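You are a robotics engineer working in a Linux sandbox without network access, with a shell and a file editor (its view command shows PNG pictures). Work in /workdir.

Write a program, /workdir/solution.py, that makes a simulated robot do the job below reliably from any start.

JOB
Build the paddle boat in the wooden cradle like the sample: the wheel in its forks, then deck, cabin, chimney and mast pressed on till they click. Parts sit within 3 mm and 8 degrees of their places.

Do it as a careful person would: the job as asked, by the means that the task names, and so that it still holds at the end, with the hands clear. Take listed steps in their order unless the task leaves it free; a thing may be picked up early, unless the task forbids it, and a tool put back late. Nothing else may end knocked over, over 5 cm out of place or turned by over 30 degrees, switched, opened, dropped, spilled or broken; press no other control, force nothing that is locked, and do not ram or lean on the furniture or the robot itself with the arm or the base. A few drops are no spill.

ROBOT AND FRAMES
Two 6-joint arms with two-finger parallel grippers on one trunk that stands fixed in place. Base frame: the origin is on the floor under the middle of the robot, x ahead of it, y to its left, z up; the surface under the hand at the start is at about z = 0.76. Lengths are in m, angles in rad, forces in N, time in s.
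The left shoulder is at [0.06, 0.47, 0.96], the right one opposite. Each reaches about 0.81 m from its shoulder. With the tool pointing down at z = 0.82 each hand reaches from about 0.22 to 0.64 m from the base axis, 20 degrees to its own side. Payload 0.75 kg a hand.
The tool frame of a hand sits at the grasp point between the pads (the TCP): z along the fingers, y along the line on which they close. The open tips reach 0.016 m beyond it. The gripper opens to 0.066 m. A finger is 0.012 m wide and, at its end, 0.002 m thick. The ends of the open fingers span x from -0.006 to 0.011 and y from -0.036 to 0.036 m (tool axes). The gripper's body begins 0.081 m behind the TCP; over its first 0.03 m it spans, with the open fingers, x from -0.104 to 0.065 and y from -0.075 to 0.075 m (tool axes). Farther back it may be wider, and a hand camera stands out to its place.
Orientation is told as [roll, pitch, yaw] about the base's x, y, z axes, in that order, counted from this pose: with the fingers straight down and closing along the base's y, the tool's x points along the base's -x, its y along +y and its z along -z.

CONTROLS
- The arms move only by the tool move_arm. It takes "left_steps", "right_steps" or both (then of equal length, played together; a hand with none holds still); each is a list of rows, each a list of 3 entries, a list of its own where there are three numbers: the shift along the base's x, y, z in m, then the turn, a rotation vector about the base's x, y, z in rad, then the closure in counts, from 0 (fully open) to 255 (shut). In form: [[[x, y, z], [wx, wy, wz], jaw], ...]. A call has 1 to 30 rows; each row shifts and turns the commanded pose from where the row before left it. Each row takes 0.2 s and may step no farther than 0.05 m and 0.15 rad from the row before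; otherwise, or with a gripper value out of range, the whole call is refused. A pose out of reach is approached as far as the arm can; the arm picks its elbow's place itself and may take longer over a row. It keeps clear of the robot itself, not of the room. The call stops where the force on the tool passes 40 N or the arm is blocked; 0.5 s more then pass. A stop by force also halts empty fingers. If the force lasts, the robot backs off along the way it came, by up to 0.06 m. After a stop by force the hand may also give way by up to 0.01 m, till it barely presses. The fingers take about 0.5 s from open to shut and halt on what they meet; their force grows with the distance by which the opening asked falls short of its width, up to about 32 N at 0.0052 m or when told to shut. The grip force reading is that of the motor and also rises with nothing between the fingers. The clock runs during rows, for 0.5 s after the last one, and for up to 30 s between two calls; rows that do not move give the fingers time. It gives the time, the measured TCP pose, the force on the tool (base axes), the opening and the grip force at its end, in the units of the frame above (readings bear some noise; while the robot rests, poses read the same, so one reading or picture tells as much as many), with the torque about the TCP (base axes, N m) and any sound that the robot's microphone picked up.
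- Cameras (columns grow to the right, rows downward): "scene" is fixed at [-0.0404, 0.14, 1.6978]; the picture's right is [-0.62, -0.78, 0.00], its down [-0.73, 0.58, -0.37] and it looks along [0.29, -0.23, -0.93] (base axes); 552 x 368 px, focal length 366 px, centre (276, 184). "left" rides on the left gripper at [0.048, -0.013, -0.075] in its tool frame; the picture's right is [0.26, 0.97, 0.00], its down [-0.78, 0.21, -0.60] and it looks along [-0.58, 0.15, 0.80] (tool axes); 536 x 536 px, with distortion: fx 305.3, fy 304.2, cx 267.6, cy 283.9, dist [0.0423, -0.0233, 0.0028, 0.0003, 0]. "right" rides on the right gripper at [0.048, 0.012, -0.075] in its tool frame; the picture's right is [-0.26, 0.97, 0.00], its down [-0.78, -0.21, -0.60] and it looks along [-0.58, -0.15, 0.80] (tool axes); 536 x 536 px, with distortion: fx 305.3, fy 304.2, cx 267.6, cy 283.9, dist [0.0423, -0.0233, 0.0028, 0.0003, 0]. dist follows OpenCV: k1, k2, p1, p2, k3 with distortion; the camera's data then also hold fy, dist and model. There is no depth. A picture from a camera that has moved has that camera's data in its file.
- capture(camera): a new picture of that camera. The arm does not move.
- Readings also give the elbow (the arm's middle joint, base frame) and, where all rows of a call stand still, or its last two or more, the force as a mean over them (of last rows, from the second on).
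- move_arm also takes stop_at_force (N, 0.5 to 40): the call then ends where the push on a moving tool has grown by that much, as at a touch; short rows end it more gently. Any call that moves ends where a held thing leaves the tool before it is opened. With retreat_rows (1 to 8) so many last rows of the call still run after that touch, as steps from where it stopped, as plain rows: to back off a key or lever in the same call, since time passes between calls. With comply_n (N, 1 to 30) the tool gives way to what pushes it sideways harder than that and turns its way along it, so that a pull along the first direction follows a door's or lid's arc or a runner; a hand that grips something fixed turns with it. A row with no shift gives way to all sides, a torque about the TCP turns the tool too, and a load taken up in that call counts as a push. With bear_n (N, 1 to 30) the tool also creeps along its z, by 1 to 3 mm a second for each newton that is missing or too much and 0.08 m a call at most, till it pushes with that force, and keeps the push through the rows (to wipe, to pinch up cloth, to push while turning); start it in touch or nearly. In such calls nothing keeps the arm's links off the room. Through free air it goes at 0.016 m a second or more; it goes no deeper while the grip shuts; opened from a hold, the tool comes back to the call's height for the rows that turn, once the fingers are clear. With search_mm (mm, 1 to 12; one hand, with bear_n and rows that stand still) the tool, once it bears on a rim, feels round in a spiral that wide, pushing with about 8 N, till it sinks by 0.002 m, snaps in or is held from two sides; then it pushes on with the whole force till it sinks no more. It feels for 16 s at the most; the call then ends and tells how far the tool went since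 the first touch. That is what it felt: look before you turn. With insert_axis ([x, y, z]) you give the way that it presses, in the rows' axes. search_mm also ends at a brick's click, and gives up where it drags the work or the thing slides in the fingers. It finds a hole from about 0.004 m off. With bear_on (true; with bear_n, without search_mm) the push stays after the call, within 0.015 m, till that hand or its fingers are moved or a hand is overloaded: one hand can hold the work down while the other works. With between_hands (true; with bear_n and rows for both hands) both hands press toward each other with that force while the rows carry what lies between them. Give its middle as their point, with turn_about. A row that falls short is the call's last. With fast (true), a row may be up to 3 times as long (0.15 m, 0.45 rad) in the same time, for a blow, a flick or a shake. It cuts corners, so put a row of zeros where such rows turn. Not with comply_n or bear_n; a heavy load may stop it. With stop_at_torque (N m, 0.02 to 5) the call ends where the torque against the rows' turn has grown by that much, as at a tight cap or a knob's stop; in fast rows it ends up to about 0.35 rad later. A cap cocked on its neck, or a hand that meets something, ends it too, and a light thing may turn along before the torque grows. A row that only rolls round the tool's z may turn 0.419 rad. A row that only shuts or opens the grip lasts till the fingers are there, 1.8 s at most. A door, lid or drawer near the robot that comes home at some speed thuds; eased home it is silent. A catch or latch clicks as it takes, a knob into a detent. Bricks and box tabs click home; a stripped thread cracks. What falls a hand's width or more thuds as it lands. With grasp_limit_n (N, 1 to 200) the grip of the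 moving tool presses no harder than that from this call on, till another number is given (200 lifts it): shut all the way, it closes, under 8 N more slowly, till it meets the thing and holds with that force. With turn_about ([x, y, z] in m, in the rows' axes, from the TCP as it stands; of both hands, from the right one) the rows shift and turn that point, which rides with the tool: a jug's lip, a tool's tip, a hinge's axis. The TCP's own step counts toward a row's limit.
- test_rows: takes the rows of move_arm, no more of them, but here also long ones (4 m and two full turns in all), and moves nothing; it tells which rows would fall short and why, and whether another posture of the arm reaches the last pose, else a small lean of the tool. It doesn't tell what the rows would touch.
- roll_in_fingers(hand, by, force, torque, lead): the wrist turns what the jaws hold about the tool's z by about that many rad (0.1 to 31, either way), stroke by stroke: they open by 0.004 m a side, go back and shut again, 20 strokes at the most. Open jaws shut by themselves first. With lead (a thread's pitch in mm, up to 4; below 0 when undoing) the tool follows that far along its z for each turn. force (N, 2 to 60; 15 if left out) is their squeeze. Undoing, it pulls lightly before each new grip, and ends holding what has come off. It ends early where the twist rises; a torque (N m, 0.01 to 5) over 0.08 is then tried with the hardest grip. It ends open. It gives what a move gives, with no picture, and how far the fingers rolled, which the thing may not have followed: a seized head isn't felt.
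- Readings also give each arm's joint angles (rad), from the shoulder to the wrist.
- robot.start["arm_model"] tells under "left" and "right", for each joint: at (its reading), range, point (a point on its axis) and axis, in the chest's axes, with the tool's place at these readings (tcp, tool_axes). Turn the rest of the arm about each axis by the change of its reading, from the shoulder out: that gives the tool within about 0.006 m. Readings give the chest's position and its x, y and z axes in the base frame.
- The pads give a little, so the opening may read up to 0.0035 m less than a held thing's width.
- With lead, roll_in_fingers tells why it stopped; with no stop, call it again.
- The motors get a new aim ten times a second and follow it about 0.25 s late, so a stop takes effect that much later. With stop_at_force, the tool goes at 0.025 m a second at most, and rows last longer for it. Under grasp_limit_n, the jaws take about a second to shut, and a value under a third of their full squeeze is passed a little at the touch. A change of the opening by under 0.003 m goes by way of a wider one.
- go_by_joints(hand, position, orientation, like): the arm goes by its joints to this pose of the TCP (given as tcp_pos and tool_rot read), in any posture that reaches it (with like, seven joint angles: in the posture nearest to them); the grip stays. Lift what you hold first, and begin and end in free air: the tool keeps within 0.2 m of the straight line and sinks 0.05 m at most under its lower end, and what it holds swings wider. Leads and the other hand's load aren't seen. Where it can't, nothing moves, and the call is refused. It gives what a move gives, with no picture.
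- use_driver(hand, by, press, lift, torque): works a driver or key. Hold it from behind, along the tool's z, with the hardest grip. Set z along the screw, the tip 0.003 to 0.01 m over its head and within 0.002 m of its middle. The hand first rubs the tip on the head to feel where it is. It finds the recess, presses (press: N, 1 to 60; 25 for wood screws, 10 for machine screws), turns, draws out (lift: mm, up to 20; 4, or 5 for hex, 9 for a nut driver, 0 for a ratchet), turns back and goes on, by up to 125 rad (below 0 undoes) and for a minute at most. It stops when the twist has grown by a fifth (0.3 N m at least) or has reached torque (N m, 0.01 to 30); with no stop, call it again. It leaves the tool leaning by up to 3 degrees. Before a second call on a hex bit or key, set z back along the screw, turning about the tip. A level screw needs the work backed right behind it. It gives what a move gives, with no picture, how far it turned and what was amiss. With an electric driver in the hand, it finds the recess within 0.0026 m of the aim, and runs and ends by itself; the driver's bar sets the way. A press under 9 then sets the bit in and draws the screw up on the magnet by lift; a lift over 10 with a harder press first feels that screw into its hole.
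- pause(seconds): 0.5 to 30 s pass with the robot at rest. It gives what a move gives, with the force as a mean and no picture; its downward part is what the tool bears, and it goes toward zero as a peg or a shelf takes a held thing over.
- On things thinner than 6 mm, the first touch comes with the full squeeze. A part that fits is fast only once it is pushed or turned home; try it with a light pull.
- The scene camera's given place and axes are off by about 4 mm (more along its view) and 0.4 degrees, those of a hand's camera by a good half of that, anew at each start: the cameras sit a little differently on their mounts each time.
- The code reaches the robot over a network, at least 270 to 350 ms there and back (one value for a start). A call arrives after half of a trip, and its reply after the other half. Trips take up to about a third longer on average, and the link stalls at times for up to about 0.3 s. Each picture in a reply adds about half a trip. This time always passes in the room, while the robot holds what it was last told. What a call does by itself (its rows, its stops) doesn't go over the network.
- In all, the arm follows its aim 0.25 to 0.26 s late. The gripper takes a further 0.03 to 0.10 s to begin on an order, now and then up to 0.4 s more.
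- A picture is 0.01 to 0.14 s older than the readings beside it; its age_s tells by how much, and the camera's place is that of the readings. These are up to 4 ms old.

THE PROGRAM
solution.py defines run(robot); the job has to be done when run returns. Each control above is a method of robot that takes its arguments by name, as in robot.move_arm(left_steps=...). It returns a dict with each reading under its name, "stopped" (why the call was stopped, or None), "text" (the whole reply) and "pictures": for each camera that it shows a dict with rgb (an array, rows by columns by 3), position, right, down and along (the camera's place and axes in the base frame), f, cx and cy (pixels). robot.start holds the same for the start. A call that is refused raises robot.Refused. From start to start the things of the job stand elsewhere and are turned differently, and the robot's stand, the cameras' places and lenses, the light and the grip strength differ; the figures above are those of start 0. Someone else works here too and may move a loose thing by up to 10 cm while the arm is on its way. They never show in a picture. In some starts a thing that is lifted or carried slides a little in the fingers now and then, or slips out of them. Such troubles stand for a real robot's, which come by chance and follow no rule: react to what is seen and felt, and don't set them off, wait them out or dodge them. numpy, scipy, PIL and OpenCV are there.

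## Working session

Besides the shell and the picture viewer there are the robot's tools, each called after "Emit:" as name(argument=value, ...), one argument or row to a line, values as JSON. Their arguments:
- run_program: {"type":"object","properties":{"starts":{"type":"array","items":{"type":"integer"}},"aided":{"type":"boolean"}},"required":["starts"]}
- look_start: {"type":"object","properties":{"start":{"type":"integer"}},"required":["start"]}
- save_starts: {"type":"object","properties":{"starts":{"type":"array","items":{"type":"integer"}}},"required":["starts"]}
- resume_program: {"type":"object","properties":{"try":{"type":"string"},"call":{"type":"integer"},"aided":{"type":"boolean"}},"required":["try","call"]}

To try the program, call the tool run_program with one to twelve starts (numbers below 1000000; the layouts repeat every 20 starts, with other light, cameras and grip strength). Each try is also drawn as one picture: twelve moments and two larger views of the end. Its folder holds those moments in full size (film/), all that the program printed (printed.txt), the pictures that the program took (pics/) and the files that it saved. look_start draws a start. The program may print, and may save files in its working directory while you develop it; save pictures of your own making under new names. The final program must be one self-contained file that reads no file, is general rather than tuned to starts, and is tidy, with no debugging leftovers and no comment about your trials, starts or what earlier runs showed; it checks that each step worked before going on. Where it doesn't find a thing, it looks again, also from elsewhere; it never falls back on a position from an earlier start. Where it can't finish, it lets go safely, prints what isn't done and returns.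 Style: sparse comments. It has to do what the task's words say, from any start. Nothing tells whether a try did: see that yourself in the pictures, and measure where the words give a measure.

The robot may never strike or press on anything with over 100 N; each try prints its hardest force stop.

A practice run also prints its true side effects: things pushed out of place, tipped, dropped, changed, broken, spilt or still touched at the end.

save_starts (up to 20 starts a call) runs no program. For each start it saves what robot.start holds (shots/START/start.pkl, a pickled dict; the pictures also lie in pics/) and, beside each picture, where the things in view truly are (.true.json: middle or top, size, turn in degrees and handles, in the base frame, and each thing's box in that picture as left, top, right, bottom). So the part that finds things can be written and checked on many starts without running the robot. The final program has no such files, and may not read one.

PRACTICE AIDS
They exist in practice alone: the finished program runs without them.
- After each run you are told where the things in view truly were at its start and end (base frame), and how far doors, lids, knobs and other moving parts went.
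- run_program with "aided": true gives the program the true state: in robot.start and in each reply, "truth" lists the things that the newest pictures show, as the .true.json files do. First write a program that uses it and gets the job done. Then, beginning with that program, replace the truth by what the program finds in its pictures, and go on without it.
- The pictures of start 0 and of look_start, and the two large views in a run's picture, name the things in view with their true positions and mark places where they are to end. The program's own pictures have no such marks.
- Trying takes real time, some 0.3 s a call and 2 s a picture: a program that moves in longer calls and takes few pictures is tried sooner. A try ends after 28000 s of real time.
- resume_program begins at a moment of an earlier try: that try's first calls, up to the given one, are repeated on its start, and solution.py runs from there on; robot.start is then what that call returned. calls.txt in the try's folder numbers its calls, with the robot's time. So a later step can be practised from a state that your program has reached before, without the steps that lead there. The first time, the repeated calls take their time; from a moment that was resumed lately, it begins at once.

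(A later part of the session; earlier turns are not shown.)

```bash
cd /workdir; grep -vE '^\s*dbg2?\(' src/e_world.py
```

```text
# ---------------------------------------------------------------- what is where

WORK_AREA = np.array([[170.0, -470], [700, 600]])
OFFSETS = np.diag((np.array([2.0, 1.0, 1.0, 3.5, 2.0, 3.0]) * DEG) ** -2)
# How a part may have slipped in the fingers: down and aside in mm, and turned in degrees.
SLIPS = [(0, 0, 0), (5, 0, 0), (0, 0, 9), (0, 0, -9), (11, 0, 0), (-6, 0, 0), (0, 4, 0), (0, -4, 0), (6, 0, 9),
         (6, 0, -9), (0, 0, 20), (0, 0, -20)]
# How the boat may ride on the cradle's posts: its roll and pitch in degrees.
LISTS = [(0, 0), (7, 0), (-7, 0), (0, 7), (0, -7), (16, 0), (-16, 0)]
SEATED = firmness((0.8, 0.8, 0.3), (0.4, 0.3, 0.6))
CELL = 4.0
BERTH = Shape([box(-92, 92, -40, 40, 0, 60, WOOD)], step=8)
CAMERA_NOISE = np.linalg.inv(firmness(0.25, 0.08))


def sliding_way(hand):
    """The way in which a part slides out between the fingers, in the hand's axes."""
    return unit(hand[2, :3] * (-1, 0, -1))


def depth_kept(view, hand):
    """A firmness along the line of sight, where one picture tells little about a thin part."""
    ray = np.r_[unit(apply(inv(hand), view.pose[:3, 3])), 0, 0, 0]
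    return np.outer(ray, ray) / 0.5 ** 2


class Stay:
    """A spell in which a thing keeps still, with what the hands' cameras saw of it."""

    def __init__(self, T, firm):
        self.pose, self.anchor, self.firm, self.sights = T, T, firm, []


class World:
    def __init__(self, link, arms):
        self.link, self.arms = link, arms
        self.parts = make_parts()
        self.hull, self.wheel, self.deck, self.cabin, self.chimney, self.mast = self.parts
        self.cradle = Thing("cradle", cradle_shape(), [WOOD], spins=2)
        self.rack = Thing("rack", rack_shape(), [WOOD], spins=2)
        self.sample = Thing("sample", sample_shape(self.parts), [p.colours[0] for p in self.parts])
        self.things = [self.sample, self.cradle, self.rack] + self.parts
        self.boat, self.stays = None, []
        self.feet, self.table, self.uncluttered = np.zeros((0, 2)), None, None

    @property
    def adrift(self):
        """Whether the boat is out of its place; it is then one loose part."""
        return self.boat is not None and not self.boat.in_place

    def placed(self, but=()):
        things = [t for t in self.things if not t.in_place] + [self.boat] if self.adrift else self.things
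        return [t for t in things if t.pose is not None and t not in but]

    def home(self, part):
        return (self.cradle if part.name == "hull" else self.boat or self.cradle).pose @ part.home

    # -------- calibration

    def begin_stay(self, thing, T, firm=firmness(30, 20)):
        """Notes that the thing now keeps still at about T; if it lies flat, its height and tilt are known."""
        for R, level in itertools.product(thing.rests, (TABLE, TABLE + PLATE)):
            flat = thing.resting(turn_onto(T[:3, :3] @ R[2], UP) @ T[:3, :3], *thing.middle(T)[:2], level)
            off = gap(flat, T)
            if np.abs(R[2]).max() > 0.9999 and abs(off[2]) < 2 and norm(off[3:]) < 3 * DEG:
                T, firm = flat, firmness((30, 30, 0.6), (0.3, 0.3, 20))
                break
        thing.pose, thing.stay = T, Stay(T, firm)
        self.stays.append(thing.stay)

    def note(self, thing, view, fit):
        axes = both_ways(view.pose)
        seen = inv(view.pose) @ fit.pose
        spread = np.linalg.inv(0.4 * axes.T @ fit.info @ axes + firmness(50, 30))
        noise = lever(seen[:3, 3]) @ CAMERA_NOISE @ lever(seen[:3, 3]).T
        if thing.round:
            spread[3:, 3:] += np.outer(seen[:3, 2], seen[:3, 2])
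        thing.stay.sights.append((view.arm, view.q, seen, np.linalg.inv(spread + noise)))

    def adjust(self, rounds=3):
        """Finds the joints' offsets and the things' poses that agree best with all that was seen."""
        stays = [s for s in self.stays if s.sights]
        for turn in range(rounds):
            n = 24 + 6 * len(stays)
            H, g = np.zeros((n, n)), np.zeros(n)

            def add(index, J, weight, r):
                H[np.ix_(index, index)] += J.T @ weight @ J
                g[index] += J.T @ weight @ r

            for k, arm in enumerate(self.arms):
                J = arm.jacobian(arm.at, arm.tcp[:3, 3])[:3] / 10
                add(12 * k + np.arange(6), np.eye(6), OFFSETS + J.T @ J, arm.offsets)
                add(12 * k + np.arange(6, 12), np.eye(6), firmness(0.7, 0.15), gap(inv(TIPS) @ arm.tool, np.eye(4)))
            for k, stay in enumerate(stays):
                own = 24 + 6 * k + np.arange(6)
                add(own, np.eye(6), stay.firm, gap(stay.pose, stay.anchor))
                for arm, q, seen, weight in stay.sights:
                    hand = arm.hand(q)
                    T, axes = hand @ arm.mount @ seen, both_ways(hand @ arm.mount)
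                    r, weight = gap(T, stay.pose), axes @ weight @ axes.T
                    J = np.c_[arm.jacobian(q, T[:3, 3]), lever(T[:3, 3] - hand[:3, 3]) @ both_ways(hand), -np.eye(6)]
                    doubt = 1 + (r @ weight @ r / 25 if turn >= rounds - 3 else 0)
                    add(np.r_[12 * self.arms.index(arm) + np.arange(12), own], J, weight / doubt, r)
            d = -np.linalg.solve(H, g)
            for k, arm in enumerate(self.arms):
                arm.offsets = arm.offsets + d[12 * k:12 * k + 6]
                arm.tool = arm.tool @ nudged(np.eye(4), d[12 * k + 6:12 * k + 12])
            for k, stay in enumerate(stays):
                stay.pose = nudged(stay.pose, d[24 + 6 * k:30 + 6 * k])
        for thing in self.things + [self.boat]:
            if thing and thing.stay:
                thing.pose = thing.stay.pose
        self.move_with_boat()

    def calibrate(self, arm, views):
        """Finds the cradle in each view, however far the arm is from its readings, and then the arm's offsets."""
        cradle, pairs = self.cradle, []
        for view in views:
            starts = [cradle.pose] + [T for _, T in self.candidates(view, cradle, cradle.middle(), 80)[:1]]
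            starts = [T @ S for T in starts for S in cradle.twins]
            fits = [Fit([view], cradle.shape, T, firmness(20, 4), (30, 22, 15, 10, 7, 5, 3, 2)) for T in starts]
            ends = [[f for f in fits if (f.pose[:3, 0] @ cradle.pose[:3, 0] > 0) == same] for same in (True, False)]
            pairs.append([max(end, key=lambda f: f.share + f.inner) for end in ends])
        pairs = [(view, pair) for view, pair in zip(views, pairs) if max(f.share for f in pair) > 0.5]
        if len(pairs) < 3:
            return False
        k = 0
        if cradle.stay is None:
            k = int(sum(b.share + b.inner - a.share - a.inner for _, (a, b) in pairs) > 0)
            self.begin_stay(cradle, cradle.pose @ cradle.twins[k])
        before = list(cradle.stay.sights)
        for view, pair in pairs:
            self.note(cradle, view, pair[k])
        self.adjust(6)
        cradle.stay.sights = before
        good = [self.refit(cradle, arm.place_view(view), adjust=False) is not None for view in views]
        self.adjust()
        return sum(good) >= 3

    # -------- seeing

    def in_front(self, thing):
        """The shapes that may hide a thing, with their poses."""
        own = [p for p in self.parts if thing is self.boat and p.in_place and p is not self.wheel]
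        others = [(t.shape, t.pose) for t in self.placed(own + [thing]) if t.stay or t.in_place or t is self.sample]
        return others + [(a.held.shape, a.hand() @ a.grip) for a in self.arms if a.held not in (None, thing)]

    def hidden(self, view, thing):
        """The pixels that tell nothing about a thing: fingers, arms, and other things of its colours."""
        own = sum(view.likeness(c) for c in thing.colours) > 0.5
        dark = (view.likeness(BLACK) > 0.5) & (view.blind == 0)
        if BLACK in thing.colours:
            r = 15 * view.f[0] / max(view.pose[2, 3] - TABLE - 38, 60)
            dark = grown(grown(~dark, r) == 0, r + 2) > 0
        out = (view.blind > 0) | dark
        for other in self.placed([thing]):
            labels = view.paint(other.shape.solids, other.pose)
            margin = (4 if other.stay else 8) * view.pixels_per_mm(other.middle())
            out |= grown(np.isin(labels, np.add(thing.colours, 1)), min(margin, 25)) > 0
            if other is self.sample or other.in_place:
                out |= (labels > 0) & ~own
        return out

    def candidates(self, view, thing, near=None, within=60.0):
        """Scored poses for the thing in one view, best first."""
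        hidden, out = self.hidden(view, thing), []
        for spot, seed in blobs(view, thing, hidden, TABLE + 10):
            for level, under in self.levels(thing):
                point = view.on_level([view.pixels(spot)], level + 10)[0]
                if not ((point[:2] > WORK_AREA[0]) & (point[:2] < WORK_AREA[1])).all():
                    continue
                if under and (np.abs(apply(inv(under.pose), point) - under.shape.middle)
                              > under.shape.high - under.shape.middle + 14)[:2].any():
                    continue
                if near is None or norm(point[:2] - near[:2]) < within:
                    out += guesses(view, thing, point, seed, hidden, level, 2 if near is None else None)
        return sorted(out, key=lambda t: -t[0])

    def levels(self, thing):
        """The heights on which a thing may lie, each with what it would lie on."""
        out = [(TABLE, None)]
        if thing.grips and self.cradle.pose is not None:
            out.append((TABLE + PLATE, self.cradle))
            if self.boat and not self.adrift:
                out.append((TABLE + PLATE + (DECK_TOP if self.deck.in_place else RIM), self.boat))
        return out

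    def likely_poses(self, thing, views):
        """Rough poses for the thing, the one that most views agree on first."""
        least = 0.25 if thing.grips else 0.4
        groups = [[(s, T, thing.middle(T)) for s, T in self.candidates(view, thing) if s > least] for view in views]

        def support(candidate):
            return candidate[0] + sum(max([s for s, _, p in group if norm(p - candidate[2]) < 22], default=0)
                                      for group in groups)

        out = []
        for _, T, p in sorted(sum(groups, []), key=support, reverse=True):
            if all(norm(p - thing.middle(S)) > 45 for S in out):
                out.append(T)
        return out

    def locate_roughly(self, thing, views):
        thing.pose, thing.stay = next(iter(self.likely_poses(thing, views)), None), None

    def scene(self):
        """A picture from the fixed camera, which is placed by the cradle once that is known."""
        for arm in self.arms:
            self.park(arm)
        return self.place_scene(View(self.link.picture("scene")))

    def place_scene(self, view):
        cradle = self.cradle
        if cradle.stay:
            for _, T in self.candidates(view, cradle, cradle.middle(), 70)[:1]:
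                start = shift(*(cradle.middle(T) - cradle.middle())) @ cradle.pose
                fit = Fit([view], cradle.shape, start, firmness((8, 8, 2), (0.1, 0.1, 0.5)), (4, 3, 2))
                if fit.share > 0.5:
                    view.pose = cradle.pose @ inv(fit.pose) @ view.pose
        return view

    def agreement(self, view, thing, T):
        """How well the thing at T covers its colour in the view, and the share of it that is in sight."""
        if apply(inv(view.pose), thing.middle(T))[2] < 30 or not view.within(view.pixels(thing.middle(T)), -60):
            return 0.0, 0.0
        hidden, own = self.hidden(view, thing), view.paint(thing.shape.solids, T) > 0
        seed = sum((spot for _, spot in blobs(view, thing, hidden, thing.middle(T)[2]) if spot[own].any()), own)
        return Patch(view, thing, thing.middle(T), hidden, seed).overlap(T)

    def identify(self, thing, views, within=60.0):
        """Finds how the thing lies from close views of where it is thought to be."""
        near = thing.middle()
        starts = [thing.pose] + [T for view in views for _, T in self.candidates(view, thing, near, within)[:7]]
        if thing is self.mast and thing.pose[2, 2] > 0.9:
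            starts += [thing.pose @ pose(rot_z(a * DEG)) for a in range(30, 360, 30)]
        others, best, tried = self.in_front(thing), None, []
        for T in starts:
            if any(self.alike(thing, T, S, 3, 10) for S in tried):
                continue
            tried.append(T)
            fit = Fit(views, thing.shape, T, firmness(5, 12 if thing is self.mast else 5), (10, 7, 5, 3, 2), others)
            if fit.count < 20 or fit.share < 0.35:
                continue
            each = [Fit([view], thing.shape, fit.pose, firmness(1, 0.7), (4, 3, 2), others) for view in views]
            share = sum(f.count for f in each) / max(sum(f.expected for f in each), 1)
            cover = [self.agreement(view, thing, f.pose) for view, f in zip(views, each)]
            overlap = sum(a * b for a, b in cover) / max(sum(b for _, b in cover), 0.3)
            usual = thing is not self.mast and abs(fit.pose[2, 2] - thing.rests[0][2, 2]) < 0.2
            score = share + overlap + 0.4 * np.mean([f.inner for f in each]) + 0.12 * usual
            if share > 0.55 and overlap > 0.5 and (best is None or score > best[0]):
                best = score, fit.pose
        if best is None:
            return False
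        self.begin_stay(thing, best[1])
        for view in views:
            self.refit(thing, view, adjust=False)
        self.adjust()
        return bool(thing.stay.sights)

    @staticmethod
    def alike(thing, A, B, mm, degrees):
        if thing.round:
            ends = angle_between(A[:3, 2], B[:3, 2])
            turn = min(ends, np.pi - ends) if thing.name == "wheel" else ends
        else:
            turn = min(norm(gap(A @ S, B)[3:]) for S in thing.twins)
        return norm(thing.middle(A) - thing.middle(B)) < mm and turn < degrees * DEG

    def refit(self, thing, view, adjust=True, reaches=(6, 4, 3, 2)):
        """Measures a still thing anew. Gives its pose as it is for the hand just now, or None if it is not there."""
        fit = Fit([view], thing.shape, thing.pose, firmness(3, 3), reaches, self.in_front(thing))
        if fit.count < 14 or fit.share < 0.55:
            return None
        self.note(thing, view, fit)
        if not adjust:
            return fit.pose
        back = inv(view.pose)
        self.adjust(2)
        view.arm.place_view(view)
        info = 0.4 * fit.info
        off = gap(view.pose @ back @ fit.pose, thing.pose)
        return nudged(thing.pose, np.linalg.solve(info + firmness(0.4, 0.3), info @ off))

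    def trued(self, view):
        """The view, placed so that it shows the cradle just where that is known to be."""
        T = self.refit(self.cradle, view.arm.place_view(view))
        if T is not None:
            view.pose = self.cradle.pose @ inv(T) @ view.pose
        return view

    def base(self, view):
        """The pose of the boat, or of the empty cradle, as the view shows it; None if too little of it is seen."""
        T = self.refit(self.cradle, view)
        return self.refit(self.boat, view) if self.boat and self.boat.in_place else T

    def grow_boat(self, T):
        """Makes one thing of the parts that are fitted; it is at about T."""
        firm = [p for p in self.parts if p.in_place and p is not self.wheel]
        self.boat = Thing("hull", joined([(p.shape, p.home) for p in firm]), [p.colours[0] for p in firm],
                          home=np.eye(4), grips=boat_grips())
        self.boat.in_place = True
        self.settle_boat(T)

    def settle_boat(self, T=None):
        """Notes that the boat was touched and now keeps still."""
        self.boat.pose = self.boat.pose if T is None else T
        self.boat.stay = Stay(self.boat.pose, SEATED)
        self.stays.append(self.boat.stay)
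        self.move_with_boat()

    def move_with_boat(self):
        for part in self.parts:
            if part.in_place and not self.adrift:
                part.pose, part.stay = self.boat.pose @ part.home, None

    def shed(self):
        """Takes it that the part fitted last has come off the boat, which is out of its place."""
        last = [part for part in self.parts if part.in_place][-1]
        last.in_place, last.clicked, last.pose, self.boat = False, False, None, None
        if last is not self.hull:
            self.grow_boat(self.cradle.pose)
            self.boat.in_place, self.boat.pose, self.boat.stay = False, None, None

    def seated(self, views):
        """Measures the boat in trued views. Tells whether it sits in the cradle, for all that they show."""
        boat, seat, others = self.boat, self.cradle.pose, self.in_front(self.boat)
        if not views or self.on_cradle(self.deck):
            return True
        fit = Fit(views, boat.shape, seat, SEATED, (5, 3, 2), others)
        if fit.share < 0.8:
            starts = [seat @ pose(rot_x(a * DEG) @ rot_y(b * DEG), (-b, 0, abs(a + b) / 2)) for a, b in LISTS]
            loose = max((Fit(views, boat.shape, T, firmness(4, 5), (12, 8, 5, 3, 2), others) for T in starts),
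                        key=lambda f: f.merit)
            fit = loose if loose.merit > fit.merit + 0.2 * fit.expected else fit
        self.settle_boat(fit.pose)
        return fit.expected < 100 or (fit.share > 0.5 and self.alike(boat, fit.pose, seat, 2.8, 3))

    def fit_held(self, views, part, hand, T, firm, others):
        """Fits a part that is at about T; firm holds about the hand's fingertips."""
        to_part = lever(T[:3, 3] - hand[:3, 3]) @ both_ways(hand)
        spread = to_part @ np.linalg.inv(firm) @ to_part.T
        spread[3:, 3:] += (part is self.mast) * (12 * DEG) ** 2 * np.outer(T[:3, 2], T[:3, 2])
        return Fit(views, part.shape, T, np.linalg.inv(spread), (16, 11, 7, 5, 3, 2), others)

    def seek_held(self, views, part, hand, T, firm, others):
        """The best fit of a part that may have slid or turned in the hand."""
        down = sliding_way(hand)
        starts = [hand @ pose(rot_y(degrees * DEG), mm * down + aside * cross(Y, down)) @ inv(hand) @ T
                  for mm, aside, degrees in SLIPS]
        if part is self.mast:
            starts[1:1] = [T @ pose(rot_z(degrees * DEG)) for degrees in (18, -18, 40, -40)]
        fits = []
        for S in starts:
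            fits.append(self.fit_held(views, part, hand, S, firm, others))
            if fits[-1].share > 0.86 and (part is not self.mast or len(fits) > 4):
                break

        def slip(fit):
            roll = abs(heading(inv(T) @ fit.pose)) / DEG * (part is self.mast)
            return norm(part.middle(fit.pose) - part.middle(T)) + 0.6 * roll

        # Of fits that are about as good, the one with the least slip is the likeliest.
        return max(fits, key=lambda f: f.merit - 0.006 * f.expected * slip(f))

    def measure_grip(self, arm, views):
        """Finds how the part sits in the fingers; the first view is the hand's own. Tells whether it is there."""
        part, hand = arm.held, arm.hand(views[0].q)
        down = np.r_[sliding_way(hand), 0, 0, 0]
        spread = np.linalg.inv(firmness((0.8, 0.6, 0.8) if len(views) == 1 else 2.5, (2, 3, 2)))
        firm = np.linalg.inv(spread + 2.5 ** 2 * np.outer(down, down))
        if len(views) == 1 and part in (self.chimney, self.mast):
            firm += depth_kept(views[0], hand)
        fit = self.seek_held(views, part, hand, hand @ arm.taken, firm, self.in_front(part))
        if fit.share < 0.55 or fit.count < 14:
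            return False
        arm.grip = inv(hand) @ fit.pose
        if len(views) > 1 or not self.alike(part, arm.grip, arm.taken, 2.5, 6):
            arm.taken = arm.grip
        return True

    # -------- room

    def room(self, shape, T, but=()):
        """The gap between a shape at T and the things on the table."""
        return min([distance(shape, T, t.shape, t.pose) for t in self.placed(but)], default=30.0)

    def on_cradle(self, part):
        """Whether a loose part lies where the boat is to be built."""
        if part.pose is None or part.in_place:
            return False
        return distance(part.shape, part.pose, BERTH, self.cradle.pose) < 1

    def note_table(self, views):
        """Maps the bare table: what is pale in the views and lies among the things that stand on it."""
        size = ((WORK_AREA[1] - WORK_AREA[0]) / CELL).astype(int)
        cells = np.stack(np.meshgrid(*map(np.arange, size), indexing="ij"), -1)
        ground = np.dstack([WORK_AREA[0] + CELL * cells, np.full(size, TABLE)])
        pale, seen = np.zeros(size), np.zeros(size)
        for view in views:
            uv = view.pixels(ground)
            free = view.within(uv) & (sample(view.blind, uv) == 0)
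            hsv = sample(view.hsv, uv)
            pale += free & (hsv[..., 1] < 0.22) & (hsv[..., 2] > 0.4)
            seen += free
        feet = np.concatenate([apply(t.pose, t.shape.corners) for t in self.placed()])
        self.feet = np.r_[self.feet, feet[:, 1::-1]]
        among, known = np.zeros(size, np.uint8), np.zeros(size, np.uint8)
        cv2.fillConvexPoly(among, cv2.convexHull(((self.feet - WORK_AREA[0, ::-1]) / CELL).astype(np.int32)), 1)
        for thing in self.placed():
            corners = (apply(thing.pose, thing.shape.corners)[:, :2] - WORK_AREA[0]) / CELL
            cv2.fillConvexPoly(known, cv2.convexHull(corners[:, ::-1].astype(np.int32)), 1)
        bare = cv2.medianBlur(((pale > 0.4 * seen) | (grown(known, 12 / CELL) > 0)).astype(np.uint8), 5)
        self.uncluttered = cv2.distanceTransform(bare, cv2.DIST_L2, 3) * CELL
        self.table = cv2.distanceTransform(bare & grown(among, 10 / CELL), cv2.DIST_L2, 3) * CELL

    @staticmethod
    def least_on(chart, points):
        cells = np.clip(((points[:, :2] - WORK_AREA[0]) / CELL).astype(int), 0, np.subtract(chart.shape, 1))
        return chart[cells[:, 0], cells[:, 1]].min()

    def is_bare(self, part, T):
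        return self.least_on(self.table, apply(T, part.shape.corners)) > 8 and self.room(part.shape, T, [part]) > 12

    def bare_spots(self, part):
        """Places for the part's middle on the bare table, each with the room there is round it."""
        out, least = [], min(part.shape.high - part.shape.low) / 2 + 14
        others = self.placed([part])
        for x, y in itertools.product(*(np.arange(*WORK_AREA[:, k], 25.0) for k in (0, 1))):
            spare = self.table[tuple((((x, y) - WORK_AREA[0]) / CELL).astype(int))]
            for t in others if spare > least else ():
                local = apply(inv(t.pose), (x, y, TABLE + 8))
                spare = min(spare, norm(local - np.clip(local, t.shape.low, t.shape.high)))
            if spare > least:
                out.append((x, y, spare - least))
        return out

    def gaps(self, arm, H, opening, but=()):
        """The gaps from the hand at H, with what it holds, to the things and the other hand, and to the table."""
        shapes = [(hand_shape(round(opening)), H)] + ([(arm.held.shape, H @ arm.grip)] if arm.held else [])
        other = self.other(arm)
        theirs = [(hand_shape(round(other.width)), other.hand())]
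        theirs += [(other.held.shape, other.hand() @ other.grip)] if other.held else []
        least = min(min([self.room(s, T, but)] + [distance(s, T, *o) for o in theirs]) for s, T in shapes)
        return least, min(apply(T, s.corners)[:, 2].min() for s, T in shapes) - TABLE

    def other(self, arm):
        return self.arms[1 - self.arms.index(arm)]

    def route(self, arm, goal, opening):
        """Readings through which the arm gets to the goal with room to spare, as low as it can."""
        def spare(q):
            things, table = self.gaps(arm, arm.hand(q), opening)
            return min(things, table - 18)

        start = arm.q
        ends = [(arm.hand(q)[:3, 3], spare(q) - 1.5) for q in (start, goal)]

        def clear(a, b, margin):
            step = gap(arm.hand(a), arm.hand(b))
            n = int(norm(step[:3]) / (margin + 1) + norm(step[3:]) / 0.15) + 2
            for k in sorted(range(1, n + 1), key=lambda k: abs(k - n / 2)):
                q = a + (b - a) * k / n
                tip = arm.hand(q)[:3, 3]
                if spare(q) < min([margin] + [least + max(norm(tip - p) - 10, 0) * margin / 70 for p, least in ends]):
                    return False
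            return True

        def risen(q):
            H = arm.hand(q)
            ups = [q + k * LIFT for k in (0.06, 0.12, 0.2, 0.3, 0.42)]
            ups += [arm.solve(shift(z=z) @ H) for z in (45, 100)]
            ups += [arm.solve(shift(0, aside * arm.sign, 40) @ H @ shift(z=-50)) for aside in (0, 70)]
            return [q] + [up for up in ups if up is not None and arm.allows(up)]

        ups = sorted(itertools.product(risen(start), risen(goal)), key=lambda ab: sum(arm.hand(q)[2, 3] for q in ab))
        for margin in (17, 7):
            upright = functools.cache(lambda a, b: a == b or clear(np.array(a), np.array(b), margin))
            for a, b in ups:
                if upright(tuple(start), tuple(a)) and upright(tuple(b), tuple(goal)) and clear(a, b, margin):
                    return [leg for leg in ((start, a), (a, b), (b, goal)) if norm(leg[0] - leg[1]) > 1e-6]
        return None

    def travel(self, arm, H, opening=None):
        goal = arm.solve(H)
        legs = None if goal is None else self.route(arm, goal, max(arm.width, opening or 0))
        if legs is None:
            raise Trouble("there is no free way for the hand")
        if opening is not None:
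            arm.jaw = jaw_counts(opening)
        arm.follow([q for a, b in legs for q in arm.eased(a, b, 30 if arm.held else 40)] or [goal])

    def park(self, arm):
        H = pose(attitude(-0.5 * arm.sign), (300, 400 * arm.sign, TABLE + 230))
        if norm(arm.hand()[:3, 3] - H[:3, 3]) > 40:
            self.travel(arm, H, None if arm.held else 66)

    def viewpoint(self, arm, point, reach, before=(), but=(), spread=False, leans=(-30, -15, 0, 15, 30)):
        """A pose from which the hand's camera sees the point well, unlike the poses before."""
        ray = arm.mount[:3, :3] @ unit([0, -0.46, 1])
        facing = np.arctan2(*(point - arm.shoulder)[1::-1])
        found = []
        for turn, lean, far in itertools.product(range(-150, 151, 30), leans, (1, 1.25)):
            R = attitude(facing + turn * DEG, lean * DEG)
            H = pose(R, point - R @ (arm.mount[:3, 3] + ray * reach * far))
            q = arm.solve(H)
            if q is None or apply(H, (0, 0, -216))[2] < TABLE + 165:
                continue
            cost = 0.5 * arm.strain(q) + 0.15 * norm(q - arm.q) + 2 * (far - 1) + 0.3 * (1 + (R @ ray)[2]) / 0.2
            for B in before:
                cost += 3 * max(0, 1 - angle_between(R @ ray, B[:3, :3] @ ray) / (42 * DEG))
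                cost += spread * 2 * max(0, 1 - norm(gap(H, B)[3:]) / (75 * DEG))
            found.append((cost, H))
        other = self.other(arm)
        screens = [(t.shape, inv(t.pose), -8) for t in self.placed(but) if t is self.sample or t.in_place]
        screens.append((hand_shape(round(other.width)), inv(other.hand()), 0))
        for _, H in sorted(found, key=lambda t: t[0]):
            eye = (H @ arm.mount)[:3, 3]
            blocked = any(shape.first_hit(apply(back, eye), apply(back, [point]), margin)[0][0] < 0.9
                          for shape, back, margin in screens)
            things, table = self.gaps(arm, H, 66)
            if not blocked and things > 22 and table > 45 and self.route(arm, arm.solve(H), 66) is not None:
                return H
        return None

    def views_of(self, arm, point, reach, count, but=(), spread=False, before=()):
        self.park(self.other(arm))
        poses, views = list(before), []
        for _ in range(count):
            H = self.viewpoint(arm, point, reach, poses, but, spread)
            if H is not None:
                self.travel(arm, H, 66)
                poses.append(H)
                views.append(arm.view())
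        return views

    def nearest_arm(self, point):
        return min(self.arms, key=lambda a: norm(point - a.shoulder) + 1000 * (a.held is not None))
```

Emit:
run_program(
  starts=[5000,5001,5002,5003,5004,5005,5006,5007,5008,5009],
)

```text
start 5000: the program ran to its end; ended at 705 s after 302 calls; force stops 0; side effects: none; picture: runs/048_start5000/film.png
truly, at the start (base frame, m): red hull middle [0.299, 0.206, 0.774], turned 160.0 degrees; green paddle wheel middle [0.333, 0.11, 0.779], turned -103.0 degrees; yellow deck middle [0.279, -0.256, 0.766], turned -104.0 degrees; blue cabin middle [0.375, -0.176, 0.778], turned -107.0 degrees; orange chimney middle [0.363, -0.305, 0.782], turned 139.0 degrees; purple mast middle [0.349, -0.118, 0.774], turned 103.0 degrees; glued sample boat middle [0.452, 0.026, 0.817], turned -90.0 degrees; marker pen middle [0.505, 0.05, 0.769], turned -78.0 degrees; kitchen scale tare button middle [0.469, -0.305, 0.779], slid to -0.0 (shut 0.0, open 0.002); kitchen scale middle [0.555, -0.25, 0.769], turned -90.0 degrees; olive towel middle [0.645, 0.149, 0.781]; sealer timer middle [0.677, -0.167, 0.79], turned to -51.4 degrees (shut -120.0, open 120.0)
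truly, at the end (base frame, m): red hull middle [0.324, -0.036, 0.784], turned -90.0 degrees; green paddle wheel middle [0.324, 0.027, 0.791], turned -90.0 degrees; yellow deck middle [0.324, -0.036, 0.798], turned -90.0 degrees; blue cabin middle [0.324, -0.047, 0.816], turned -90.0 degrees; orange chimney middle [0.324, -0.011, 0.82], turned 136.0 degrees; purple mast middle [0.324, -0.075, 0.831], turned 90.0 degrees; kitchen scale tare button middle [0.469, -0.305, 0.779], slid to -0.0 (shut 0.0, open 0.002); kitchen scale middle [0.555, -0.25, 0.769], turned -90.0 degrees; top stock drawer middle [0.44, 0.53, 0.614], slid to 0.0 (shut 0.0, open 0.475)
truly, parts that move: kitchen scale tare button slides from 0 (shut) to 2 (open) mm: -0 at the start, -0 to -0 on the way, -0 at the end; sealer timer turns from -120 (shut) to 120 (open) degrees: -51.4 at the start, -51.4 to -51.4 on the way, -51.4 at the end; top stock drawer slides from 0 (shut) to 475 (open) mm: 0 at the start, 0 to 0 on the way, 0 at the end; tool cupboard door turns from 0 (shut) to 108 (open) degrees: 0 at the start, 0 to 0 on the way, 0 at the end; sealer arm turns from -20 (shut) to 0 (open) degrees: -20 at the start, -20 to -20 on the way, -20 at the end
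The boat is built.

start 5001: the program ran to its end; ended at 1045 s after 472 calls; force stops 0; side effects: none; picture: runs/048_start5001/film.png
truly, at the start (base frame, m): red hull middle [0.393, 0.327, 0.774], turned -9.0 degrees; green paddle wheel middle [0.471, 0.204, 0.779], turned -105.0 degrees; yellow deck middle [0.415, -0.221, 0.766], turned 169.0 degrees; blue cabin middle [0.471, -0.087, 0.778], turned -14.0 degrees; orange chimney middle [0.582, -0.024, 0.782], turned -106.0 degrees; purple mast middle [0.438, 0.009, 0.774], turned -126.0 degrees; glued sample boat middle [0.552, 0.126, 0.817], turned -90.0 degrees; kitchen scale tare button middle [0.569, -0.205, 0.779], slid to -0.0 (shut 0.0, open 0.002); marker pen middle [0.605, 0.15, 0.769], turned -78.0 degrees; kitchen scale middle [0.655, -0.15, 0.769], turned -90.0 degrees
truly, at the end (base frame, m): red hull middle [0.425, 0.063, 0.784], turned -90.0 degrees; green paddle wheel middle [0.423, 0.127, 0.791], turned -90.0 degrees; yellow deck middle [0.425, 0.063, 0.798], turned -90.0 degrees; blue cabin middle [0.425, 0.053, 0.816], turned 90.0 degrees; orange chimney middle [0.425, 0.089, 0.82], turned -74.0 degrees; purple mast middle [0.425, 0.025, 0.831], turned 91.0 degrees; kitchen scale tare button middle [0.569, -0.205, 0.779], slid to -0.0 (shut 0.0, open 0.002); glued sample boat middle [0.552, 0.126, 0.817], turned -90.0 degrees
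truly, parts that move: kitchen scale tare button slides from 0 (shut) to 2 (open) mm: -0 at the start, -0 to -0 on the way, -0 at the end; sealer timer turns from -120 (shut) to 120 (open) degrees: -51.4 at the start, -51.4 to -51.4 on the way, -51.4 at the end; sealer arm turns from -20 (shut) to 0 (open) degrees: -20 at the start, -20 to -20 on the way, -20 at the end
the chimney does not sit in its place
the boat does not sit in the cradle
The boat is built.

start 5002: the program ran to its end; ended at 668 s after 298 calls; force stops 0; side effects: none; picture: runs/048_start5002/film.png
truly, at the start (base frame, m): red hull middle [0.36, 0.297, 0.774], turned -84.0 degrees; green paddle wheel middle [0.457, 0.207, 0.779], turned -70.0 degrees; yellow deck middle [0.34, -0.164, 0.766], turned -93.0 degrees; blue cabin middle [0.435, -0.24, 0.778], turned 68.0 degrees; orange chimney middle [0.424, -0.074, 0.782], turned -146.0 degrees; purple mast middle [0.436, -0.153, 0.764], turned -70.0 degrees; glued sample boat middle [0.552, 0.126, 0.817], turned -90.0 degrees; kitchen scale tare button middle [0.569, -0.205, 0.779], slid to -0.0 (shut 0.0, open 0.002); marker pen middle [0.605, 0.15, 0.769], turned -78.0 degrees; kitchen scale middle [0.655, -0.15, 0.769], turned -90.0 degrees
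truly, at the end (base frame, m): red hull middle [0.425, 0.063, 0.784], turned -90.0 degrees; green paddle wheel middle [0.425, 0.127, 0.791], turned -90.0 degrees; yellow deck middle [0.425, 0.063, 0.798], turned -90.0 degrees; blue cabin middle [0.425, 0.053, 0.816], turned -91.0 degrees; orange chimney middle [0.425, 0.089, 0.82], turned 177.0 degrees; purple mast middle [0.425, 0.025, 0.831], turned 89.0 degrees; kitchen scale tare button middle [0.569, -0.205, 0.779], slid to -0.0 (shut 0.0, open 0.002); glued sample boat middle [0.552, 0.126, 0.817], turned -90.0 degrees
truly, parts that move: kitchen scale tare button slides from 0 (shut) to 2 (open) mm: -0 at the start, -0 to -0 on the way, -0 at the end; sealer timer turns from -120 (shut) to 120 (open) degrees: -51.4 at the start, -51.4 to -51.4 on the way, -51.4 at the end
The boat is built.

start 5003: the program ran to its end; ended at 1559 s after 697 calls; force stops 0; side effects: none; picture: runs/048_start5003/film.png
truly, at the start (base frame, m): red hull middle [0.369, 0.31, 0.774], turned 168.0 degrees; green paddle wheel middle [0.32, 0.146, 0.779], turned -71.0 degrees; yellow deck middle [0.285, -0.199, 0.766], turned -90.0 degrees; blue cabin middle [0.399, -0.274, 0.778], turned 35.0 degrees; orange chimney middle [0.369, 0.055, 0.792], turned -83.0 degrees; purple mast middle [0.428, -0.016, 0.77], turned 0.0 degrees; glued sample boat middle [0.502, 0.076, 0.817], turned -90.0 degrees; kitchen scale tare button middle [0.519, -0.255, 0.779], slid to -0.0 (shut 0.0, open 0.002); kitchen scale middle [0.605, -0.2, 0.769], turned -90.0 degrees; marker pen middle [0.555, 0.1, 0.769], turned -78.0 degrees
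truly, at the end (base frame, m): red hull middle [0.374, 0.015, 0.784], turned -90.0 degrees; green paddle wheel middle [0.376, 0.078, 0.791], turned -90.0 degrees; yellow deck middle [0.374, 0.015, 0.798], turned -90.0 degrees; blue cabin middle [0.374, 0.005, 0.816], turned 90.0 degrees; orange chimney middle [0.375, 0.041, 0.82], turned -22.0 degrees; purple mast middle [0.374, -0.023, 0.831], turned 90.0 degrees; kitchen scale tare button middle [0.519, -0.255, 0.779], slid to -0.0 (shut 0.0, open 0.002); kitchen scale middle [0.605, -0.2, 0.769], turned -90.0 degrees; glued sample boat middle [0.502, 0.076, 0.817], turned -90.0 degrees
truly, parts that move: kitchen scale tare button slides from 0 (shut) to 2 (open) mm: -0 at the start, -0 to -0 on the way, -0 at the end; sealer timer turns from -120 (shut) to 120 (open) degrees: -51.4 at the start, -51.4 to -51.4 on the way, -51.4 at the end; tool cupboard door turns from 0 (shut) to 108 (open) degrees: 0 at the start, 0 to 0 on the way, 0 at the end; top stock drawer slides from 0 (shut) to 475 (open) mm: 0 at the start, 0 to 0 on the way, 0 at the end; second stock drawer slides from 0 (shut) to 475 (open) mm: 0 at the start, 0 to 0 on the way, 0 at the end; sealer arm turns from -20 (shut) to 0 (open) degrees: -20 at the start, -20 to -20 on the way, -20 at the end
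the wheel does not sit in its place
the boat does not sit in the cradle
All parts sit in their places, but not all of them were heard to click.

start 5004: the program ran to its end; ended at 843 s after 363 calls; force stops 0; side effects: none; picture: runs/048_start5004/film.png
truly, at the start (base frame, m): red hull middle [0.337, 0.387, 0.774], turned -60.0 degrees; green paddle wheel middle [0.423, 0.248, 0.779], turned -90.0 degrees; yellow deck middle [0.372, -0.047, 0.766], turned 23.0 degrees; blue cabin middle [0.478, 0.054, 0.778], turned 74.0 degrees; orange chimney middle [0.309, -0.148, 0.782], turned -84.0 degrees; purple mast middle [0.376, 0.074, 0.774], turned -41.0 degrees; kitchen scale tare button middle [0.519, -0.155, 0.779], slid to -0.0 (shut 0.0, open 0.002); glued sample boat middle [0.502, 0.176, 0.817], turned -90.0 degrees; kitchen scale middle [0.605, -0.1, 0.769], turned -90.0 degrees; marker pen middle [0.555, 0.2, 0.769], turned -78.0 degrees; olive towel middle [0.695, 0.3, 0.781]
truly, at the end (base frame, m): red hull middle [0.374, 0.114, 0.784], turned -90.0 degrees; green paddle wheel middle [0.375, 0.177, 0.791], turned -90.0 degrees; yellow deck middle [0.374, 0.114, 0.798], turned -90.0 degrees; blue cabin middle [0.374, 0.103, 0.816], turned 91.0 degrees; orange chimney middle [0.374, 0.139, 0.82], turned -103.0 degrees; purple mast middle [0.375, 0.075, 0.831], turned 89.0 degrees; glued sample boat middle [0.502, 0.176, 0.817], turned -90.0 degrees; kitchen scale tare button middle [0.519, -0.155, 0.779], slid to -0.0 (shut 0.0, open 0.002); marker pen middle [0.555, 0.2, 0.769], turned -78.0 degrees
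truly, parts that move: kitchen scale tare button slides from 0 (shut) to 2 (open) mm: -0 at the start, -0 to -0 on the way, -0 at the end; sealer timer turns from -120 (shut) to 120 (open) degrees: -51.4 at the start, -51.4 to -51.4 on the way, -51.4 at the end; tool cupboard door turns from 0 (shut) to 108 (open) degrees: 0 at the start, 0 to 0 on the way, 0 at the end; top stock drawer slides from 0 (shut) to 475 (open) mm: 0 at the start, 0 to 0 on the way, 0 at the end; second stock drawer slides from 0 (shut) to 475 (open) mm: 0 at the start, 0 to 0 on the way, 0 at the end; sealer arm turns from -20 (shut) to 0 (open) degrees: -20 at the start, -20 to -20 on the way, -20 at the end
the deck is not where it was
The boat is built.

start 5005: the program ran to its end; ended at 780 s after 361 calls; force stops 0; side effects: none; picture: runs/048_start5005/film.png
truly, at the start (base frame, m): red hull middle [0.43, 0.239, 0.774], turned -51.0 degrees; green paddle wheel middle [0.38, 0.11, 0.779], turned -90.0 degrees; yellow deck middle [0.252, -0.272, 0.766], turned -95.0 degrees; blue cabin middle [0.377, -0.337, 0.778], turned 45.0 degrees; orange chimney middle [0.254, 0.033, 0.782], turned 158.0 degrees; purple mast middle [0.359, -0.1, 0.772], turned 36.0 degrees; glued sample boat middle [0.452, 0.026, 0.817], turned -90.0 degrees; kitchen scale tare button middle [0.469, -0.305, 0.779], slid to -0.0 (shut 0.0, open 0.002); kitchen scale middle [0.555, -0.25, 0.769], turned -90.0 degrees; marker pen middle [0.505, 0.05, 0.769], turned -78.0 degrees; sealer timer middle [0.677, -0.166, 0.79], turned to -51.4 degrees (shut -120.0, open 120.0)
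truly, at the end (base frame, m): red hull middle [0.325, -0.035, 0.784], turned -89.0 degrees; green paddle wheel middle [0.323, 0.029, 0.791], turned -89.0 degrees; yellow deck middle [0.325, -0.035, 0.798], turned -89.0 degrees; blue cabin middle [0.325, -0.045, 0.816], turned 90.0 degrees; orange chimney middle [0.325, -0.009, 0.82], turned 156.0 degrees; purple mast middle [0.325, -0.073, 0.831], turned 91.0 degrees; kitchen scale tare button middle [0.469, -0.305, 0.779], slid to -0.0 (shut 0.0, open 0.002); kitchen scale middle [0.555, -0.25, 0.769], turned -90.0 degrees
truly, parts that move: kitchen scale tare button slides from 0 (shut) to 2 (open) mm: -0 at the start, -0 to -0 on the way, -0 at the end; sealer timer turns from -120 (shut) to 120 (open) degrees: -51.4 at the start, -51.4 to -51.4 on the way, -51.4 at the end
The boat is built.

start 5006: the program ran to its end; ended at 686 s after 301 calls; force stops 0; side effects: none; picture: runs/048_start5006/film.png
truly, at the start (base frame, m): red hull middle [0.355, 0.258, 0.774], turned 20.0 degrees; green paddle wheel middle [0.409, 0.104, 0.779], turned -128.0 degrees; yellow deck middle [0.307, -0.251, 0.766], turned -101.0 degrees; blue cabin middle [0.526, -0.115, 0.778], turned -55.0 degrees; orange chimney middle [0.462, -0.193, 0.782], turned 91.0 degrees; purple mast middle [0.405, -0.159, 0.768], turned -19.0 degrees; glued sample boat middle [0.502, 0.026, 0.817], turned -90.0 degrees; marker pen middle [0.555, 0.05, 0.769], turned -78.0 degrees; kitchen scale tare button middle [0.519, -0.305, 0.779], slid to -0.0 (shut 0.0, open 0.002); olive towel middle [0.695, 0.149, 0.781]; kitchen scale middle [0.605, -0.25, 0.769], turned -90.0 degrees
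truly, at the end (base frame, m): red hull middle [0.375, -0.035, 0.784], turned -90.0 degrees; green paddle wheel middle [0.374, 0.029, 0.791], turned -90.0 degrees; yellow deck middle [0.375, -0.035, 0.798], turned -90.0 degrees; blue cabin middle [0.375, -0.045, 0.816], turned -91.0 degrees; orange chimney middle [0.375, -0.009, 0.82], turned 152.0 degrees; purple mast middle [0.375, -0.073, 0.831], turned 90.0 degrees; kitchen scale tare button middle [0.519, -0.305, 0.779], slid to -0.0 (shut 0.0, open 0.002); kitchen scale middle [0.605, -0.25, 0.769], turned -90.0 degrees
truly, parts that move: kitchen scale tare button slides from 0 (shut) to 2 (open) mm: -0 at the start, -0 to -0 on the way, -0 at the end; sealer timer turns from -120 (shut) to 120 (open) degrees: -51.4 at the start, -51.4 to -51.4 on the way, -51.4 at the end; sealer arm turns from -20 (shut) to 0 (open) degrees: -20 at the start, -20 to -20 on the way, -20 at the end
The boat is built.

start 5007: the program ran to its end; ended at 756 s after 337 calls; force stops 0; side effects: none; picture: runs/048_start5007/film.png
truly, at the start (base frame, m): red hull middle [0.475, 0.382, 0.774], turned 8.0 degrees; green paddle wheel middle [0.342, 0.257, 0.779], turned -90.0 degrees; yellow deck middle [0.327, -0.102, 0.766], turned -95.0 degrees; blue cabin middle [0.441, 0.058, 0.778], turned 80.0 degrees; orange chimney middle [0.43, -0.008, 0.782], turned -51.0 degrees; purple mast middle [0.432, -0.181, 0.764], turned -58.0 degrees; kitchen scale tare button middle [0.519, -0.155, 0.779], slid to -0.0 (shut 0.0, open 0.002); glued sample boat middle [0.502, 0.176, 0.817], turned -90.0 degrees; marker pen middle [0.555, 0.2, 0.769], turned -78.0 degrees; kitchen scale middle [0.605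, -0.1, 0.769], turned -90.0 degrees; olive towel middle [0.695, 0.3, 0.781]
truly, at the end (base frame, m): red hull middle [0.374, 0.115, 0.784], turned -90.0 degrees; green paddle wheel middle [0.376, 0.179, 0.791], turned -90.0 degrees; yellow deck middle [0.374, 0.115, 0.798], turned -90.0 degrees; blue cabin middle [0.374, 0.105, 0.816], turned 91.0 degrees; orange chimney middle [0.374, 0.141, 0.82], turned -111.0 degrees; purple mast middle [0.374, 0.077, 0.831], turned 92.0 degrees; glued sample boat middle [0.502, 0.176, 0.817], turned -90.0 degrees; kitchen scale tare button middle [0.519, -0.155, 0.779], slid to -0.0 (shut 0.0, open 0.002); marker pen middle [0.555, 0.2, 0.769], turned -78.0 degrees
truly, parts that move: kitchen scale tare button slides from 0 (shut) to 2 (open) mm: -0 at the start, -0 to -0 on the way, -0 at the end; sealer timer turns from -120 (shut) to 120 (open) degrees: -51.4 at the start, -51.4 to -51.4 on the way, -51.4 at the end; sealer arm turns from -20 (shut) to 0 (open) degrees: -20 at the start, -20 to -20 on the way, -20 at the end
the chimney does not sit in its place
The boat is built.

start 5008: the program ran to its end; ended at 1593 s after 697 calls; force stops 0; side effects: none; picture: runs/048_start5008/film.png
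truly, at the start (base frame, m): red hull middle [0.462, 0.225, 0.774], turned -179.0 degrees; green paddle wheel middle [0.377, 0.148, 0.779], turned -85.0 degrees; yellow deck middle [0.259, -0.205, 0.766], turned -93.0 degrees; blue cabin middle [0.403, -0.073, 0.778], turned 151.0 degrees; orange chimney middle [0.46, -0.062, 0.782], turned 66.0 degrees; purple mast middle [0.36, -0.127, 0.764], turned 119.0 degrees; glued sample boat middle [0.452, 0.076, 0.817], turned -90.0 degrees; marker pen middle [0.505, 0.1, 0.769], turned -78.0 degrees; kitchen scale tare button middle [0.469, -0.255, 0.779], slid to -0.0 (shut 0.0, open 0.002)
truly, at the end (base frame, m): red hull middle [0.326, 0.015, 0.784], turned -90.0 degrees; green paddle wheel middle [0.326, 0.078, 0.791], turned -90.0 degrees; yellow deck middle [0.326, 0.015, 0.798], turned -90.0 degrees; blue cabin middle [0.326, 0.005, 0.816], turned -90.0 degrees; orange chimney middle [0.326, 0.041, 0.82], turned 104.0 degrees; purple mast middle [0.326, -0.023, 0.831], turned 89.0 degrees; kitchen scale tare button middle [0.469, -0.255, 0.779], slid to -0.0 (shut 0.0, open 0.002); kitchen scale middle [0.555, -0.2, 0.769], turned -90.0 degrees; glued sample boat middle [0.452, 0.076, 0.817], turned -90.0 degrees; marker pen middle [0.505, 0.1, 0.769], turned -78.0 degrees
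truly, parts that move: kitchen scale tare button slides from 0 (shut) to 2 (open) mm: -0 at the start, -0 to -0 on the way, -0 at the end; sealer timer turns from -120 (shut) to 120 (open) degrees: -51.4 at the start, -51.4 to -51.4 on the way, -51.4 at the end; sealer arm turns from -20 (shut) to 0 (open) degrees: -20 at the start, -20 to -20 on the way, -20 at the end
the deck is not where it was
something keeps the fingers from the deck
something keeps the fingers from the deck
the deck is not where it was
something keeps the fingers from the deck
something keeps the fingers from the deck
All parts sit in their places, but not all of them were heard to click.

start 5009: the program ran to its end; ended at 1484 s after 653 calls; force stops 4, the hardest at 47 N; side effects: none; picture: runs/048_start5009/film.png
truly, at the start (base frame, m): red hull middle [0.374, 0.258, 0.774], turned 154.0 degrees; green paddle wheel middle [0.353, 0.109, 0.779], turned -86.0 degrees; yellow deck middle [0.265, -0.251, 0.766], turned -90.0 degrees; blue cabin middle [0.391, -0.205, 0.778], turned 46.0 degrees; orange chimney middle [0.342, -0.154, 0.769], turned -140.0 degrees; purple mast middle [0.322, -0.081, 0.774], turned 162.0 degrees; glued sample boat middle [0.452, 0.026, 0.817], turned -90.0 degrees; marker pen middle [0.505, 0.05, 0.769], turned -78.0 degrees; olive towel middle [0.645, 0.149, 0.781]; kitchen scale middle [0.555, -0.25, 0.769], turned -90.0 degrees; sealer timer middle [0.677, -0.167, 0.79], turned to -51.4 degrees (shut -120.0, open 120.0)
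truly, at the end (base frame, m): red hull middle [0.326, -0.035, 0.784], turned -90.0 degrees; green paddle wheel middle [0.325, 0.028, 0.791], turned -90.0 degrees; yellow deck middle [0.226, -0.285, 0.766], turned -89.0 degrees; blue cabin middle [0.391, -0.205, 0.778], turned 46.0 degrees; orange chimney middle [0.342, -0.154, 0.769], turned -140.0 degrees; purple mast middle [0.412, -0.117, 0.764], turned 125.0 degrees; kitchen scale tare button middle [0.469, -0.305, 0.779], slid to -0.0 (shut 0.0, open 0.002); kitchen scale middle [0.555, -0.25, 0.769], turned -90.0 degrees
truly, parts that move: sealer timer turns from -120 (shut) to 120 (open) degrees: -51.4 at the start, -51.4 to -51.4 on the way, -51.4 at the end; kitchen scale tare button slides from 0 (shut) to 2 (open) mm: -0 at the start, -0 to -0 on the way, -0 at the end; sealer arm turns from -20 (shut) to 0 (open) degrees: -20 at the start, -20 to -20 on the way, -20 at the end; second stock drawer slides from 0 (shut) to 475 (open) mm: 0 at the start, 0 to 0 on the way, 0 at the end; top stock drawer slides from 0 (shut) to 475 (open) mm: 0 at the start, 0 to 0 on the way, 0 at the end
the deck is not where it was
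something keeps the fingers from the deck
something keeps the fingers from the deck
the arm was stopped: stopped in row 12 (right hand): the force on the tool passed its limit at 47 N (the readings are from after the stop) (hand on the robot's body); the commanded pose is now the measured one
something keeps the fingers from the deck
something keeps the fingers from the deck
the arm was stopped: stopped in row 14 (right hand): the force on the tool passed its limit at 41 N (the readings are from after the stop) (hand on the robot's body); the commanded pose is now the measured one
the arm was stopped: stopped in row 12 (right hand): the force on the tool passed its limit at 42 N (the readings are from after the stop) (hand on the robot's body); the commanded pose is now the measured one
something keeps the fingers from the deck
the arm was stopped: stopped in row 12 (right hand): the force on the tool passed its limit at 42 N (the readings are from after the stop) (hand on the robot's body); the commanded pose is now the measured one
something keeps the fingers from the deck
the deck is not where it was
the deck is not where it was
something keeps the fingers from the deck
the deck is not where it was
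something keeps the fingers from the deck
something keeps the fingers from the deck
something keeps the fingers from the deck
something keeps the fingers from the deck
something keeps the fingers from the deck
something keeps the fingers from the deck
Not fitted: deck, cabin, chimney, mast
```

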